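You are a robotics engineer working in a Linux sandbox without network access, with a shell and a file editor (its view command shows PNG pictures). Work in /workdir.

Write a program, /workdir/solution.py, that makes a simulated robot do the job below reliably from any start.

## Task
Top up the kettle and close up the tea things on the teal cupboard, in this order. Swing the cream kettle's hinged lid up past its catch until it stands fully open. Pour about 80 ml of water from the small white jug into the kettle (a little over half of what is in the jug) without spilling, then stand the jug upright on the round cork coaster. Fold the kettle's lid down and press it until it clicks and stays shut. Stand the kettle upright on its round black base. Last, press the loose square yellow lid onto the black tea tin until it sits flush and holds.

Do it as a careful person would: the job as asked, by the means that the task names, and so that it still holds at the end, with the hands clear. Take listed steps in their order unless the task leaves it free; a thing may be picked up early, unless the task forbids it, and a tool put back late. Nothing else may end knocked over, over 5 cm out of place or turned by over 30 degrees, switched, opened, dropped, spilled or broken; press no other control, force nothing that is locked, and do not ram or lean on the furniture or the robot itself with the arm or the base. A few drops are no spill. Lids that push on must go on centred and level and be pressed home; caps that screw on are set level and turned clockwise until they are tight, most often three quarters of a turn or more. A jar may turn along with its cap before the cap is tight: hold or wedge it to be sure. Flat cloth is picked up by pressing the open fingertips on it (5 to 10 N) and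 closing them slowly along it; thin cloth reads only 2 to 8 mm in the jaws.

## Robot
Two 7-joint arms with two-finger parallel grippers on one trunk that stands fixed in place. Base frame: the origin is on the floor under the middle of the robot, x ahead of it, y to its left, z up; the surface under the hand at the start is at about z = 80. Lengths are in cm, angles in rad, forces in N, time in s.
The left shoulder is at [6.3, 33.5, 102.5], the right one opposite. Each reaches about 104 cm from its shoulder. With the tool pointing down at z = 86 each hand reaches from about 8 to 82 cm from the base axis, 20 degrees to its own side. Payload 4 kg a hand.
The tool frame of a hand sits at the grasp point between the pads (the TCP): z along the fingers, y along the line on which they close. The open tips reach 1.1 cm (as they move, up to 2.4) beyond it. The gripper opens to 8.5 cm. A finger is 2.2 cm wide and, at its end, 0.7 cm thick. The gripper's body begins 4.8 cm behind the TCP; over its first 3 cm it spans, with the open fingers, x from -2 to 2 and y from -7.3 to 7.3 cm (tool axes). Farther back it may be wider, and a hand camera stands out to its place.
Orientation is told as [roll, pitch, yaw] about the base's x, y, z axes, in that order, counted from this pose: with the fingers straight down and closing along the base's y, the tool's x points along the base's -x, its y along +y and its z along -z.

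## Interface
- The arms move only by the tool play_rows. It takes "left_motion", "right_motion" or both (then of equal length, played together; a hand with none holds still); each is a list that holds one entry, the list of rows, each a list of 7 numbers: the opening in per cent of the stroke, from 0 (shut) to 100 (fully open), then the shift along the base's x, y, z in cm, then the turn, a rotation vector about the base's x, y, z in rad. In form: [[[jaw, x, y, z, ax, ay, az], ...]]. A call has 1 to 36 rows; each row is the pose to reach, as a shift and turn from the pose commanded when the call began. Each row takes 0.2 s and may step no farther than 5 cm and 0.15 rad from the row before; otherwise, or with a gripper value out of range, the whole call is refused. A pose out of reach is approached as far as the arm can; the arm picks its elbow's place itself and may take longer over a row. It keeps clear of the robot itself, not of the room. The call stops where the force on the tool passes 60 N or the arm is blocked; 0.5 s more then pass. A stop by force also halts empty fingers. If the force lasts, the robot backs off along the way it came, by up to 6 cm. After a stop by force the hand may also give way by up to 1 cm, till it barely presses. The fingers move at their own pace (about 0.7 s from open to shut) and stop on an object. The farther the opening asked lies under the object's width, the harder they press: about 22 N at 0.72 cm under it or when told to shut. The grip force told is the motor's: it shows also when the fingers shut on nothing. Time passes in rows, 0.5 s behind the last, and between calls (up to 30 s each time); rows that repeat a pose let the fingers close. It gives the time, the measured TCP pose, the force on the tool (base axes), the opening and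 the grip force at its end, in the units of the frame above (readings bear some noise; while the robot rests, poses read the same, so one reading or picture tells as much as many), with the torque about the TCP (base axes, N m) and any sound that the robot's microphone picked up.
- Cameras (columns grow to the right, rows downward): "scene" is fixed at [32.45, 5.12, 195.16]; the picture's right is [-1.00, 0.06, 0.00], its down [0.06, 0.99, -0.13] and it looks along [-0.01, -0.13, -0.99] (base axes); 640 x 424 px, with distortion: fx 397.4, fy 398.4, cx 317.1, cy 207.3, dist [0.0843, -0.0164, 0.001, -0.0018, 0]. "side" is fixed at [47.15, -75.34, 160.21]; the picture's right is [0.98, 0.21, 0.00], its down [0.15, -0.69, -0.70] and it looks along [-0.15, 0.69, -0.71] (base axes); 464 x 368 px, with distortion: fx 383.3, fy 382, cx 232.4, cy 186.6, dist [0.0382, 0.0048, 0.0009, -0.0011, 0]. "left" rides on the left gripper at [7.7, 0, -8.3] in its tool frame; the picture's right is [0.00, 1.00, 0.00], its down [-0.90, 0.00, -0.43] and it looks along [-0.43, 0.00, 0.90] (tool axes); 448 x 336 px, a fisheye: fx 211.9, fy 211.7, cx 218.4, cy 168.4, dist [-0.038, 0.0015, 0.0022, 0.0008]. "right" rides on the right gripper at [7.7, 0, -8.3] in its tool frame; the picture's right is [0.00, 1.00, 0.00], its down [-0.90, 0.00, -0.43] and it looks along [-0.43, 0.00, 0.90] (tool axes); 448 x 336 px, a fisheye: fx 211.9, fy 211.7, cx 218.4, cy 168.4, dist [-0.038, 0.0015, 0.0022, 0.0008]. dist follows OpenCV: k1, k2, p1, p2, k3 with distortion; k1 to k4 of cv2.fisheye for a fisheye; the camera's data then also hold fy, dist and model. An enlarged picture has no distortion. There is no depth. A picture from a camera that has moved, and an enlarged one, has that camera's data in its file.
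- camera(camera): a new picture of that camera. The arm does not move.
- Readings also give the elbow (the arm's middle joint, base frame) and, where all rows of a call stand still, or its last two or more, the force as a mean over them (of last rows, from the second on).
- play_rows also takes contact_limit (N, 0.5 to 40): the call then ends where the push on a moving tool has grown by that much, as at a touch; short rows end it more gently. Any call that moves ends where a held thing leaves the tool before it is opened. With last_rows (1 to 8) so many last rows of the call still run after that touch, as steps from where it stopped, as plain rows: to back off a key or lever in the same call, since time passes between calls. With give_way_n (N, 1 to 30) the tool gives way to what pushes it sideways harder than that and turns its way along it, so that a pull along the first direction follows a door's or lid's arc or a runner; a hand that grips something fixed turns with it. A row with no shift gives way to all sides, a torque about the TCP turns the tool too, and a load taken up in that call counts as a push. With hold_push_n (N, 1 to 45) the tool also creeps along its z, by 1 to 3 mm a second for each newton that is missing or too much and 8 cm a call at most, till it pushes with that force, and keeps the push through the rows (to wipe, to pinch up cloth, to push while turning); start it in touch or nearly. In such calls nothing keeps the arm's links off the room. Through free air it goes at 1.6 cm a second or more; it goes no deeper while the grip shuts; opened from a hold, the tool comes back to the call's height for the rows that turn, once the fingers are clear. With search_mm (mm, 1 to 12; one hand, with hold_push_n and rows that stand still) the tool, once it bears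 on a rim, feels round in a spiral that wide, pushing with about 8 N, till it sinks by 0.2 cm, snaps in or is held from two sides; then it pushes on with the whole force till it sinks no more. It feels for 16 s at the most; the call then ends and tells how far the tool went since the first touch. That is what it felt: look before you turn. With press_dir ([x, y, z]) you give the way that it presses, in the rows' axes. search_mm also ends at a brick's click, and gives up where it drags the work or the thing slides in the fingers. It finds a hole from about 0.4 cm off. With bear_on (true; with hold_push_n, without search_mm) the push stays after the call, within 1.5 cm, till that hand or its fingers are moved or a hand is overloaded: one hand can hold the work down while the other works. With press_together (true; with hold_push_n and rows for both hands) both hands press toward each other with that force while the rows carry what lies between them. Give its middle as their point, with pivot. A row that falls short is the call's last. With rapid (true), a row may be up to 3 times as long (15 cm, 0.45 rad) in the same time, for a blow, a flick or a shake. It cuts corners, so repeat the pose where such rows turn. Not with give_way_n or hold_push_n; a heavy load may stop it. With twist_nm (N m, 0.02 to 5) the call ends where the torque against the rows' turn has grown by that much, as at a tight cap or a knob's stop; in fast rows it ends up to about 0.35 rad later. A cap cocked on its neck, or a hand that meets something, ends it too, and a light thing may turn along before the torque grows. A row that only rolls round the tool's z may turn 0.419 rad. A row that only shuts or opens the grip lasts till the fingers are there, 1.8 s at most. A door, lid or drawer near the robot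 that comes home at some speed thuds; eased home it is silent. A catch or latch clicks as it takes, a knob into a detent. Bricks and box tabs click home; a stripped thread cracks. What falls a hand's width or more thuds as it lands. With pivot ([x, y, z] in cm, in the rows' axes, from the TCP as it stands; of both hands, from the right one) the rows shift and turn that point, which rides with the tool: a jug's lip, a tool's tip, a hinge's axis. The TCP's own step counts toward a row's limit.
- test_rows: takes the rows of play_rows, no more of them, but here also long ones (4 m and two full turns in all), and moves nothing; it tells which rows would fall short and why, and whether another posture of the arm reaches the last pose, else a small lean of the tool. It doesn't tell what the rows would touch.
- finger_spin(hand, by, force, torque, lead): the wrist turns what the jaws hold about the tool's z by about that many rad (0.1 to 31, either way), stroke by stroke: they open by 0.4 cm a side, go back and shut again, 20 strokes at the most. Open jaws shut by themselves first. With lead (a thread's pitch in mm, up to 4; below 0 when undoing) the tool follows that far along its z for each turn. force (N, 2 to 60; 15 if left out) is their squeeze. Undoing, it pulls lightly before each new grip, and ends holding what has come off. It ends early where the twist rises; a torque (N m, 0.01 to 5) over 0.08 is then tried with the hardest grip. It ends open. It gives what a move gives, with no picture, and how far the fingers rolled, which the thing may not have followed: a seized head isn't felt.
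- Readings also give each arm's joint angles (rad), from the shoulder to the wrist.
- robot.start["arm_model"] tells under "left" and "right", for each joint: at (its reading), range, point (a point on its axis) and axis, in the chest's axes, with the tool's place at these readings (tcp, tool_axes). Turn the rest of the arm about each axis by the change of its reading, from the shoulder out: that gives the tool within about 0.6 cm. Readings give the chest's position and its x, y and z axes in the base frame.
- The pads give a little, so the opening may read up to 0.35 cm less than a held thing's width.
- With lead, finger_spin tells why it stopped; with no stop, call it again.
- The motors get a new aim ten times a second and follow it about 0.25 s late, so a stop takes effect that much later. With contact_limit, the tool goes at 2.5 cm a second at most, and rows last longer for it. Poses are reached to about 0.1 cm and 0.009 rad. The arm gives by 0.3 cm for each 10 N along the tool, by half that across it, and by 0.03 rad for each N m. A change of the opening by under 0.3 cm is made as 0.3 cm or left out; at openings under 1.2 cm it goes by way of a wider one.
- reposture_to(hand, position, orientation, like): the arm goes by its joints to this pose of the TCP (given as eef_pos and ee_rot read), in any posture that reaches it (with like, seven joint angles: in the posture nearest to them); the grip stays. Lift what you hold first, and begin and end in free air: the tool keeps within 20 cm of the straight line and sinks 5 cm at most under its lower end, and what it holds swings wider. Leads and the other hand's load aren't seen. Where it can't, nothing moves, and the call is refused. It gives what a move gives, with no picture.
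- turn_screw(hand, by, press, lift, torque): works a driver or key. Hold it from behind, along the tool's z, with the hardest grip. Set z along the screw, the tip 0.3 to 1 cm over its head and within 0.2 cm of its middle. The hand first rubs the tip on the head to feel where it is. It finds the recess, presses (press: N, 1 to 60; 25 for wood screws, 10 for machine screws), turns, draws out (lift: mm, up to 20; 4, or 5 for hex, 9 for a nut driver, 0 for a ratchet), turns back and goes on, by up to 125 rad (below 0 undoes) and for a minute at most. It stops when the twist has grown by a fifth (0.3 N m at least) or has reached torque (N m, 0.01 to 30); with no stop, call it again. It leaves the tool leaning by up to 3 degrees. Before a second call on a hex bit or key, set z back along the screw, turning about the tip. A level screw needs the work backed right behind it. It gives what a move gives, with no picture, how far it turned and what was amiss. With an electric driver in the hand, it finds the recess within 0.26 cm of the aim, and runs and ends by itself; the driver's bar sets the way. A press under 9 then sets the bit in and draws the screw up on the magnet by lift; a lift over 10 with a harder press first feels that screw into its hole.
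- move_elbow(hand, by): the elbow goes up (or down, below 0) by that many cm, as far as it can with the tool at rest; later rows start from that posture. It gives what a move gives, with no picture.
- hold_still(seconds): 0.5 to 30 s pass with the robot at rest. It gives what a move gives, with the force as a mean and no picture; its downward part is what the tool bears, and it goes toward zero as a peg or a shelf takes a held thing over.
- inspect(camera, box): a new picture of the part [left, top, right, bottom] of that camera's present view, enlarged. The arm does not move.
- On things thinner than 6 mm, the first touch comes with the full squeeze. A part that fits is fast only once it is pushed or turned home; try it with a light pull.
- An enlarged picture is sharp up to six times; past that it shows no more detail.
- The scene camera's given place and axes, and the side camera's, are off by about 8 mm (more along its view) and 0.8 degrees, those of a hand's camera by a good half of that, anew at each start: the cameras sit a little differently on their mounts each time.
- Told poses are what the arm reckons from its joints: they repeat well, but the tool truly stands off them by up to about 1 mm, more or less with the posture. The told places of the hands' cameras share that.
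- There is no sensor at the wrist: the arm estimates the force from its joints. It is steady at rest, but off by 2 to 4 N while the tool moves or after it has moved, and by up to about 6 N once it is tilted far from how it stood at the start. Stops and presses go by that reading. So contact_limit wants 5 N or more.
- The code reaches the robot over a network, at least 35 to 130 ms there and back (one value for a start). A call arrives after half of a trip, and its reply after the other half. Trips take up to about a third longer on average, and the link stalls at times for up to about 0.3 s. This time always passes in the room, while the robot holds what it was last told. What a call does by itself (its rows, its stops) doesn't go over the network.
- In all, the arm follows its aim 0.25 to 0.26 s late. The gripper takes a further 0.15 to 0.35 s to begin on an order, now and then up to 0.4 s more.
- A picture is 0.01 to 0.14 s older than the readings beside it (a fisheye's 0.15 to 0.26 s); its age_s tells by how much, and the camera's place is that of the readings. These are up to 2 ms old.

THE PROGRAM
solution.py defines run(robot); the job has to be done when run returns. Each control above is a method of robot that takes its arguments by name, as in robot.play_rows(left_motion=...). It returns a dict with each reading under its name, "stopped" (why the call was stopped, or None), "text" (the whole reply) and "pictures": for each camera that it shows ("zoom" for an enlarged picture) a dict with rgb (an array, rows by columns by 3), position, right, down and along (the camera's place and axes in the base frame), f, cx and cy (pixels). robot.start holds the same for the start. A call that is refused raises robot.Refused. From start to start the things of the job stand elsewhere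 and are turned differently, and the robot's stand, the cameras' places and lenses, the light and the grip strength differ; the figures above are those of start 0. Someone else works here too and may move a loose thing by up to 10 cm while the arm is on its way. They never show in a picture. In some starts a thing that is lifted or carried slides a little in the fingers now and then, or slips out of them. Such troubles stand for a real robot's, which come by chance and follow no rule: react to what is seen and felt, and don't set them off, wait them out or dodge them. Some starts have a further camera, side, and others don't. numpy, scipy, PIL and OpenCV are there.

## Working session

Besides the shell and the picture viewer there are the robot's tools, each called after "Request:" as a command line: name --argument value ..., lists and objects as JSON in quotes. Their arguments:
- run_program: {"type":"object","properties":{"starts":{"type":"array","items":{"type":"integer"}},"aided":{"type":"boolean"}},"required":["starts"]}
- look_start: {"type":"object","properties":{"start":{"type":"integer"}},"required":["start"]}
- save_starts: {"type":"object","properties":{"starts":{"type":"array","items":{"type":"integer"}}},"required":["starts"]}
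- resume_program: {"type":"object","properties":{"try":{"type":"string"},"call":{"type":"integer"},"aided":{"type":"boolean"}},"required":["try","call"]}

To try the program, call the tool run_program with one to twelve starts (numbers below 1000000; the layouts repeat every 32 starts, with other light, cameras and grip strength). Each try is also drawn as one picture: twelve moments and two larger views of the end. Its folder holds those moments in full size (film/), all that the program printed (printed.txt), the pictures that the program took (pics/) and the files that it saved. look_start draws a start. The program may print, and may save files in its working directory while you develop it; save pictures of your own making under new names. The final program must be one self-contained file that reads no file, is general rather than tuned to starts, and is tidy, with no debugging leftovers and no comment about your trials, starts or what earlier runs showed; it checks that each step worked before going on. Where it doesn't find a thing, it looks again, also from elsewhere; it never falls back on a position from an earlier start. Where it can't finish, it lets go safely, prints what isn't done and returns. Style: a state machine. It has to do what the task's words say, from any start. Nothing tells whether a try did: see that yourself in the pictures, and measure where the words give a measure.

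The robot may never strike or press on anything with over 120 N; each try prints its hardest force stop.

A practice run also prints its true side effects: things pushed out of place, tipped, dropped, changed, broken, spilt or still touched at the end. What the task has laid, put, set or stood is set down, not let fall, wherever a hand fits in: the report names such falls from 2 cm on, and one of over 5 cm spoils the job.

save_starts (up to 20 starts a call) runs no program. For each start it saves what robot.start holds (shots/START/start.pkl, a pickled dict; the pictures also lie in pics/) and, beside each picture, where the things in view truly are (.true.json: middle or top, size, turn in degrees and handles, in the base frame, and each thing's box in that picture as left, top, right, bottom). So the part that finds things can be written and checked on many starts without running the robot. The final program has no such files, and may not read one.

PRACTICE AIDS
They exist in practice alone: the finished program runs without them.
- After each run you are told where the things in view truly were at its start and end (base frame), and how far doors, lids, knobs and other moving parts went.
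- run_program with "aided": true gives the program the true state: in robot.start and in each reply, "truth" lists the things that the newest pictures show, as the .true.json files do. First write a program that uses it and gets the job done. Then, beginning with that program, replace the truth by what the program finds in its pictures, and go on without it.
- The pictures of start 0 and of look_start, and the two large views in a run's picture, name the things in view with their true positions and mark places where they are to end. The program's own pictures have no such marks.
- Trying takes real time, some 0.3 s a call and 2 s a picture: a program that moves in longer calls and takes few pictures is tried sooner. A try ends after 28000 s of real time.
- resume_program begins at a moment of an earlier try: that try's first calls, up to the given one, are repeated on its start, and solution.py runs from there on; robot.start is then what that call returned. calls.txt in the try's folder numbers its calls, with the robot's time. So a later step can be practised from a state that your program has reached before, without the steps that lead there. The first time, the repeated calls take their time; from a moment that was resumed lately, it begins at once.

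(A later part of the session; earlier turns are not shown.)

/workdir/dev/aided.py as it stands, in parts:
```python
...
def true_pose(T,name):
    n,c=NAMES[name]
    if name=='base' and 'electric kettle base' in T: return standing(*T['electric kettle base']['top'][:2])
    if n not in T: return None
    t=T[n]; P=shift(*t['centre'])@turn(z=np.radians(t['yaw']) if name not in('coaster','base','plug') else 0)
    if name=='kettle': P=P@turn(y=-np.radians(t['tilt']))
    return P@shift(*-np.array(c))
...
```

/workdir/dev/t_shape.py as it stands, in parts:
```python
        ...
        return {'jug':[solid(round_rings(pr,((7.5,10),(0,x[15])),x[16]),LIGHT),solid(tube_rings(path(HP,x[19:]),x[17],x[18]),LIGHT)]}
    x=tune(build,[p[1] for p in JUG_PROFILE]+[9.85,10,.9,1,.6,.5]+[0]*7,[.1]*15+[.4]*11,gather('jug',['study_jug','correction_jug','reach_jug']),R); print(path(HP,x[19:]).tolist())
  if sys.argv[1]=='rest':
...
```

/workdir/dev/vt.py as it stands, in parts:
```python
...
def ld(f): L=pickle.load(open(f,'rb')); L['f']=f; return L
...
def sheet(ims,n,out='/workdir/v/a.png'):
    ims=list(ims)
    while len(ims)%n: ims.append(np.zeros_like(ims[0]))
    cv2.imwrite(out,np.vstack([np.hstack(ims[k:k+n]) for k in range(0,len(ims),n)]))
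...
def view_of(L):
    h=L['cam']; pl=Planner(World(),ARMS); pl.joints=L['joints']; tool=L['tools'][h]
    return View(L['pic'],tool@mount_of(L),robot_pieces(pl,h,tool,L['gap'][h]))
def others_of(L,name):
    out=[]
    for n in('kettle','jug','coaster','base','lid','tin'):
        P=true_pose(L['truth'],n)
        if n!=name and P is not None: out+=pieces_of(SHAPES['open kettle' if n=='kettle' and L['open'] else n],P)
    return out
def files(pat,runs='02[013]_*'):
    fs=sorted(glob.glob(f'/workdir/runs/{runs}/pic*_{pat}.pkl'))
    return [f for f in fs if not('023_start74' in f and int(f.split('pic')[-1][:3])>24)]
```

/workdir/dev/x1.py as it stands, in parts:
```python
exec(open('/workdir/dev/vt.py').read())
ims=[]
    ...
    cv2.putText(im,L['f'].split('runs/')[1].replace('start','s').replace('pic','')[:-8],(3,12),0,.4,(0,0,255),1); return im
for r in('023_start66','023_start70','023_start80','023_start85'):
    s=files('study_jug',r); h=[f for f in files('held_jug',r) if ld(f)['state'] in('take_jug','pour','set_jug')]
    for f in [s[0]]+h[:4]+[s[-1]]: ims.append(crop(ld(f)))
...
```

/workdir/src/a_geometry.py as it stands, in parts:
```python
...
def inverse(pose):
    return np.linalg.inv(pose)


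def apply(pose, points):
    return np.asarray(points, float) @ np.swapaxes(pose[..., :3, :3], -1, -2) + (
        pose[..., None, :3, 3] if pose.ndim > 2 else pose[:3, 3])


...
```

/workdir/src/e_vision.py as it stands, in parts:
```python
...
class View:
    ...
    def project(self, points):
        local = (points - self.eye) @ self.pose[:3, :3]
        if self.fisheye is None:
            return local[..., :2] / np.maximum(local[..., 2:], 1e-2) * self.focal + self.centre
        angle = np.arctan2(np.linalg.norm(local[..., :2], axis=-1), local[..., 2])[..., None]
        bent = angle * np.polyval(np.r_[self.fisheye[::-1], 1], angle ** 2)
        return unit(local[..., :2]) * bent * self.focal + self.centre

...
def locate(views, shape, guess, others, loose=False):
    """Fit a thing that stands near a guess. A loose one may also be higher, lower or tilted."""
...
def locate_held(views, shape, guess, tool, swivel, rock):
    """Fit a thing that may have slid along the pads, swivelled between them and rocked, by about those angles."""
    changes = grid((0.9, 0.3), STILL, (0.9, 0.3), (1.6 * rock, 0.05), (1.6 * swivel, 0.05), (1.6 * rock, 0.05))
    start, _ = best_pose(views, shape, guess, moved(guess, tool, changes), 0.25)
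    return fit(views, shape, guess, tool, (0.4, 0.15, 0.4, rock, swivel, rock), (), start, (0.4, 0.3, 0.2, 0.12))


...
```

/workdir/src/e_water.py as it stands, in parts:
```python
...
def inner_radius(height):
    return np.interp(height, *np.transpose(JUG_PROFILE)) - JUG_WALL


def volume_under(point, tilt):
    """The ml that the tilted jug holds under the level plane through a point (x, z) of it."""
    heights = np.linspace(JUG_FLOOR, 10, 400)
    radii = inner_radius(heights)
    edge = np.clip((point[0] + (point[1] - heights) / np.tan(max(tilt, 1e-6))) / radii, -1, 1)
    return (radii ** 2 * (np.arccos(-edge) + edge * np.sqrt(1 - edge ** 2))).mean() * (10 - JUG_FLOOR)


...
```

View /workdir/v/a.png

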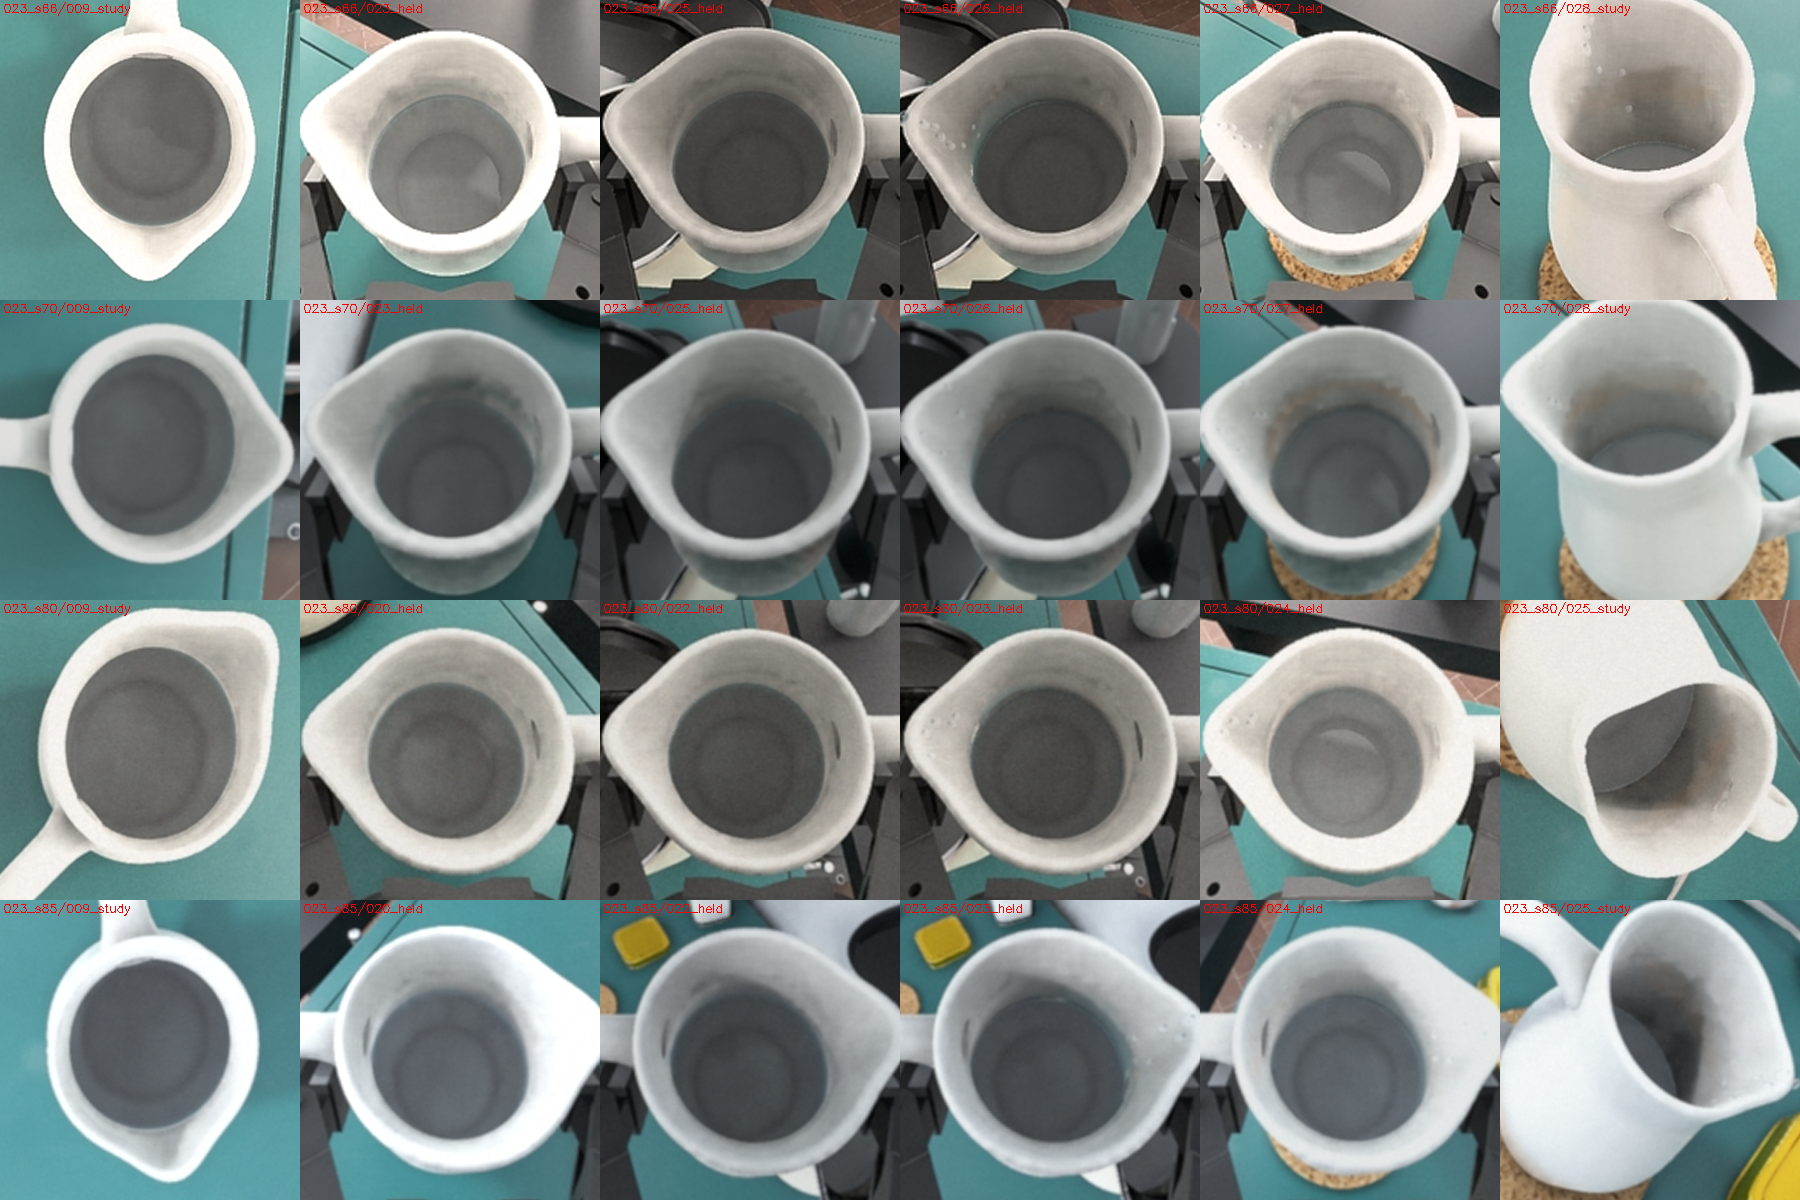

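```bash
cd /workdir; export OMP_NUM_THREADS=1; cat > dev/x2.py <<'E'
exec(open('/workdir/dev/vt.py').read())
def unwrap(L):
    v=view_of(L); P=true_pose(L['truth'],'jug'); G=L['guess']
    if 'held' in L['f']: P=locate_held([v],SHAPES['jug'],G,L['tools'][L['cam']],.1,.09).pose
    else: P=locate([v],SHAPES['jug'],P,others_of(L,'jug')).pose
    e=apply(inverse(P),v.eye); far=np.arctan2(-e[1],-e[0]); hs=np.arange(9,0,-.03)[:,None]; az=far+np.linspace(-2,2,300)[None]
    r=inner_radius(hs); pts=np.stack([r*np.cos(az),r*np.sin(az),hs+0*az],-1)
    im=cv2.remap(np.ascontiguousarray(L['pic']['rgb'][...,::-1]),v.project(apply(P,pts)).astype(np.float32),None,cv2.INTER_CUBIC)
    im=cv2.normalize(np.log(im+12.),None,0,255,cv2.NORM_MINMAX).astype(np.uint8)
    for z in range(1,9): y=int((9-z)/.03); cv2.line(im,(0,y),(12,y),(0,0,255)); cv2.putText(im,str(z),(14,y+4),0,.35,(0,0,255))
    cv2.putText(im,L['f'].split('runs/')[1].replace('start','s').replace('pic','')[:-8]+' h%.0f s%.2f'%(e[2],np.arctan2(np.hypot(*e[:2]),e[2]-4)),(3,12),0,.4,(0,0,255),1); return im
ims=[]
for r in('023_start66','023_start70','023_start80','023_start85'):
    s=files('study_jug',r); h=[f for f in files('held_jug',r) if ld(f)['state'] in('take_jug','pour','set_jug')]
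    c=[f for f in files('correction_jug',r) if ld(f)['state']=='take_jug']
    for f in c[:1]+h[:4]+[s[-1]]: ims.append(unwrap(ld(f)))
sheet(ims,6)
E
python dev/x2.py
```

```text
(no output)
```

View /workdir/v/a.png

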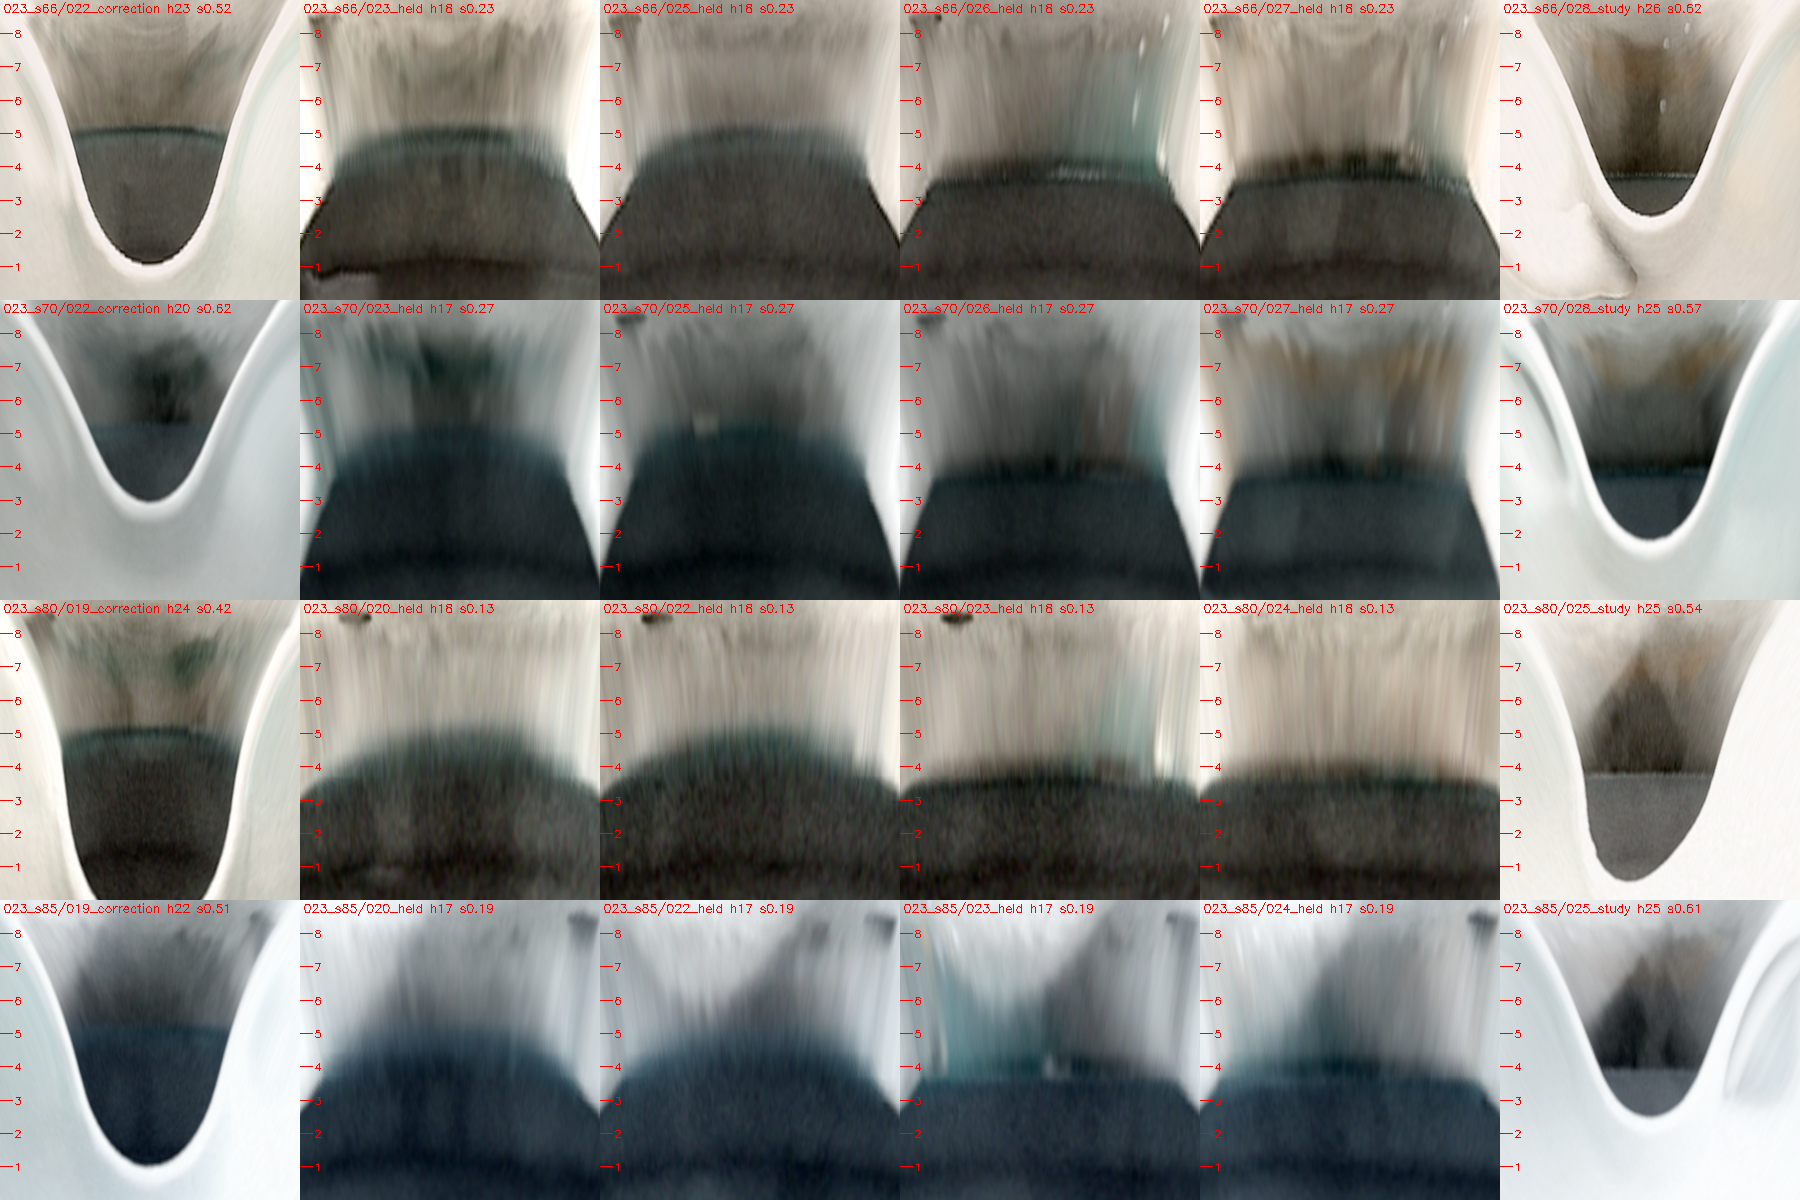

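```bash
cd /workdir; export OMP_NUM_THREADS=1; cat dev/lib.py | head -70; python - <<'E'
exec(open('/workdir/dev/vt.py').read())
L=ld(files('held_jug','023_start66')[3]); print(L['truth']['milk jug'],L['truth']['kettle'])
print([round(volume_under((0,h),0)) for h in (2,2.5,3,3.5,3.8,4,4.5,5,5.2,5.5)],[round(volume_under(JUG_SILL,np.radians(t))) for t in(55,60,65,70,75,80,85,90)])
E
cat runs/023_start66/log.txt; echo; grep -n "inspect" runs/023_start66/calls.txt | sed -n 14,24p | cut -c1-120
```

```text
import numpy as np, time, pickle, cv2, os
from scipy.spatial.transform import Rotation as Rot
np.set_printoptions(precision=3,suppress=True,linewidth=200)
R0=np.diag([-1.,1.,-1.])
def rv(v): return Rot.from_rotvec(np.asarray(v,float)).as_matrix()
def logr(R): return Rot.from_matrix(R).as_rotvec()
def Rz(a): return rv([0,0,a])
def Ry(a): return rv([0,a,0])
def Rx(a): return rv([a,0,0])
def A(*a): return np.array(a,float)
def unit(v): return np.asarray(v,float)/np.linalg.norm(v)
D=np.deg2rad
CAM_P=A(7.7,0,-8.3)
class Cam:
    def __init__(s,p):
        s.p=np.array(p['position'],float); s.R=np.array([p['right'],p['down'],p['along']],float).T
        u,_,vt=np.linalg.svd(s.R); s.R=u@vt
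        s.f=np.array([p['f'],p.get('fy',p['f'])]); s.c=np.array([p['cx'],p['cy']]); s.dist=p.get('dist'); s.model=p.get('model'); s.rgb=p.get('rgb')
    def proj(s,X):
        q=(np.asarray(X,float)-s.p)@s.R
        if s.model=='fisheye':
            r=np.hypot(q[...,0],q[...,1])+1e-12; t=np.arctan2(r,q[...,2]); k=s.dist; t2=t*t
            n=q[...,:2]*(t*(1+t2*(k[0]+t2*(k[1]+t2*(k[2]+t2*k[3]))))/r)[...,None]
        else:
            n=q[...,:2]/q[...,2:]
            if s.dist is not None:
                k=s.dist; x,y=n[...,0],n[...,1]; r2=x*x+y*y; g=1+r2*(k[0]+r2*(k[1]+r2*k[4]))
                n=np.stack([x*g+2*k[2]*x*y+k[3]*(r2+2*x*x),y*g+k[2]*(r2+2*y*y)+2*k[3]*x*y],-1)
        return n*s.f+s.c
    def ray(s,uv):
        n=(np.asarray(uv,float)-s.c)/s.f
        if s.model=='fisheye':
            d=np.linalg.norm(n,axis=-1)+1e-12; t=d.copy(); k=s.dist
            for _ in range(10):
                t2=t*t; t=d/(1+t2*(k[0]+t2*(k[1]+t2*(k[2]+t2*k[3]))))
            q=np.concatenate([n*(np.sin(t)/d)[...,None],np.cos(t)[...,None]],-1)
        else:
            if s.dist is not None:
                n=cv2.undistortPoints(n.reshape(-1,1,2),np.eye(3),np.array(s.dist)).reshape(n.shape)
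            q=np.concatenate([n,np.ones(n.shape[:-1]+(1,))],-1); q/=np.linalg.norm(q,axis=-1,keepdims=True)
        return q@s.R.T
    def hit(s,uv,z):
        d=s.ray(uv); return s.p+d*((z-s.p[2])/d[...,2])[...,None]
class Bot:
    def __init__(s,robot):
        s.r=robot; s.last=dict(robot.start); s.truth={}; s.take(robot.start); s.n=0
        s.cmd={h:s.pose(h) for h in('left','right')}; s.jaw={h:min(100,s.last[h+'_finger_gap']/0.085) for h in s.cmd}
        s.lens={}; s.log=[]
        for h in s.cmd:
            if h in robot.start.get('pictures',{}): s.lens[h]=robot.start['pictures'][h]
    def take(s,r):
        s.last.update(r)
        for t in r.get('truth') or []: s.truth[t['name']]=t
        return r
    def pose(s,h): return np.array(s.last[h+'_eef_pos']),Rot.from_euler('xyz',s.last[h+'_ee_rot']).as_matrix()@R0
    def path(s,h,way,speed=20,wspeed=0.7,jaw=None,settle=0,say=False,**kw):
        if jaw is not None: s.jaw[h]=jaw
        P=[]; p,R=s.cmd[h]
        for p1,R1 in way:
            p1=np.array(p1,float); w=logr(R1@R.T)
            n=max(1,int(np.ceil(max(np.linalg.norm(p1-p)/min(4.9,speed*.2),np.linalg.norm(w)/min(.147,wspeed*.2))-1e-6)))
            P+=[(p+(p1-p)*k/n,rv(w*k/n)@R) for k in range(1,n+1)]; p,R=p1,R1
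        P+=[P[-1]]*settle
        while P:
            p0,Rr=s.cmd[h]; n=min(len(P),36)
            for k in range(n):
                if np.linalg.norm(logr(P[k][1]@Rr.T))>3.0: n=k; break
            rows=[[float(s.jaw[h]),*map(float,p-p0),*map(float,logr(R@Rr.T))] for p,R in P[:n]]
            r=s.take(s.r.play_rows(**{h+'_motion':[rows]},**kw))
            s.cmd[h]=P[n-1]; P=P[n:]
{'name': 'milk jug', 'centre': [42.0, -18.8, 107.1], 'size': [11.5, 7.5, 10.0], 'yaw': -165.0, 'tilt': 1, 'foot_top_z': [102.0, 112.2], 'handles': [[36.8, -20.2, 108.5]]} {'name': 'kettle', 'centre': [52.3, -20.9, 89.8], 'size': [21.9, 15.6, 19.6], 'yaw': -90.0, 'tilt': 0, 'foot_top_z': [80.0, 99.6], 'handles': [[52.2, -30.2, 91.3]]}
[38, 53, 70, 88, 100, 107, 126, 143, 150, 160] [124, 96, 69, 45, 25, 10, 1, 0]
survey@0 arrange@40 arrange@92 arrange@145 open_lid@159 take_jug@194 pour@212 set_jug@240 centre_jug@254 close_lid@266 move_kettle@291 centre_kettle@340 set_lid@349 press_lid@394
61:61 151.7 s inspect
66:66 165.3 s inspect
74:74 181.9 s inspect
76:76 186.2 s inspect
82:82 202.5 s inspect
87:87 212.6 s inspect
89:89 218.5 s inspect
90:90 218.6 s inspect
95:95 239.8 s inspect
97:97 246.5 s inspect
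102:102 258.0 s inspect
```

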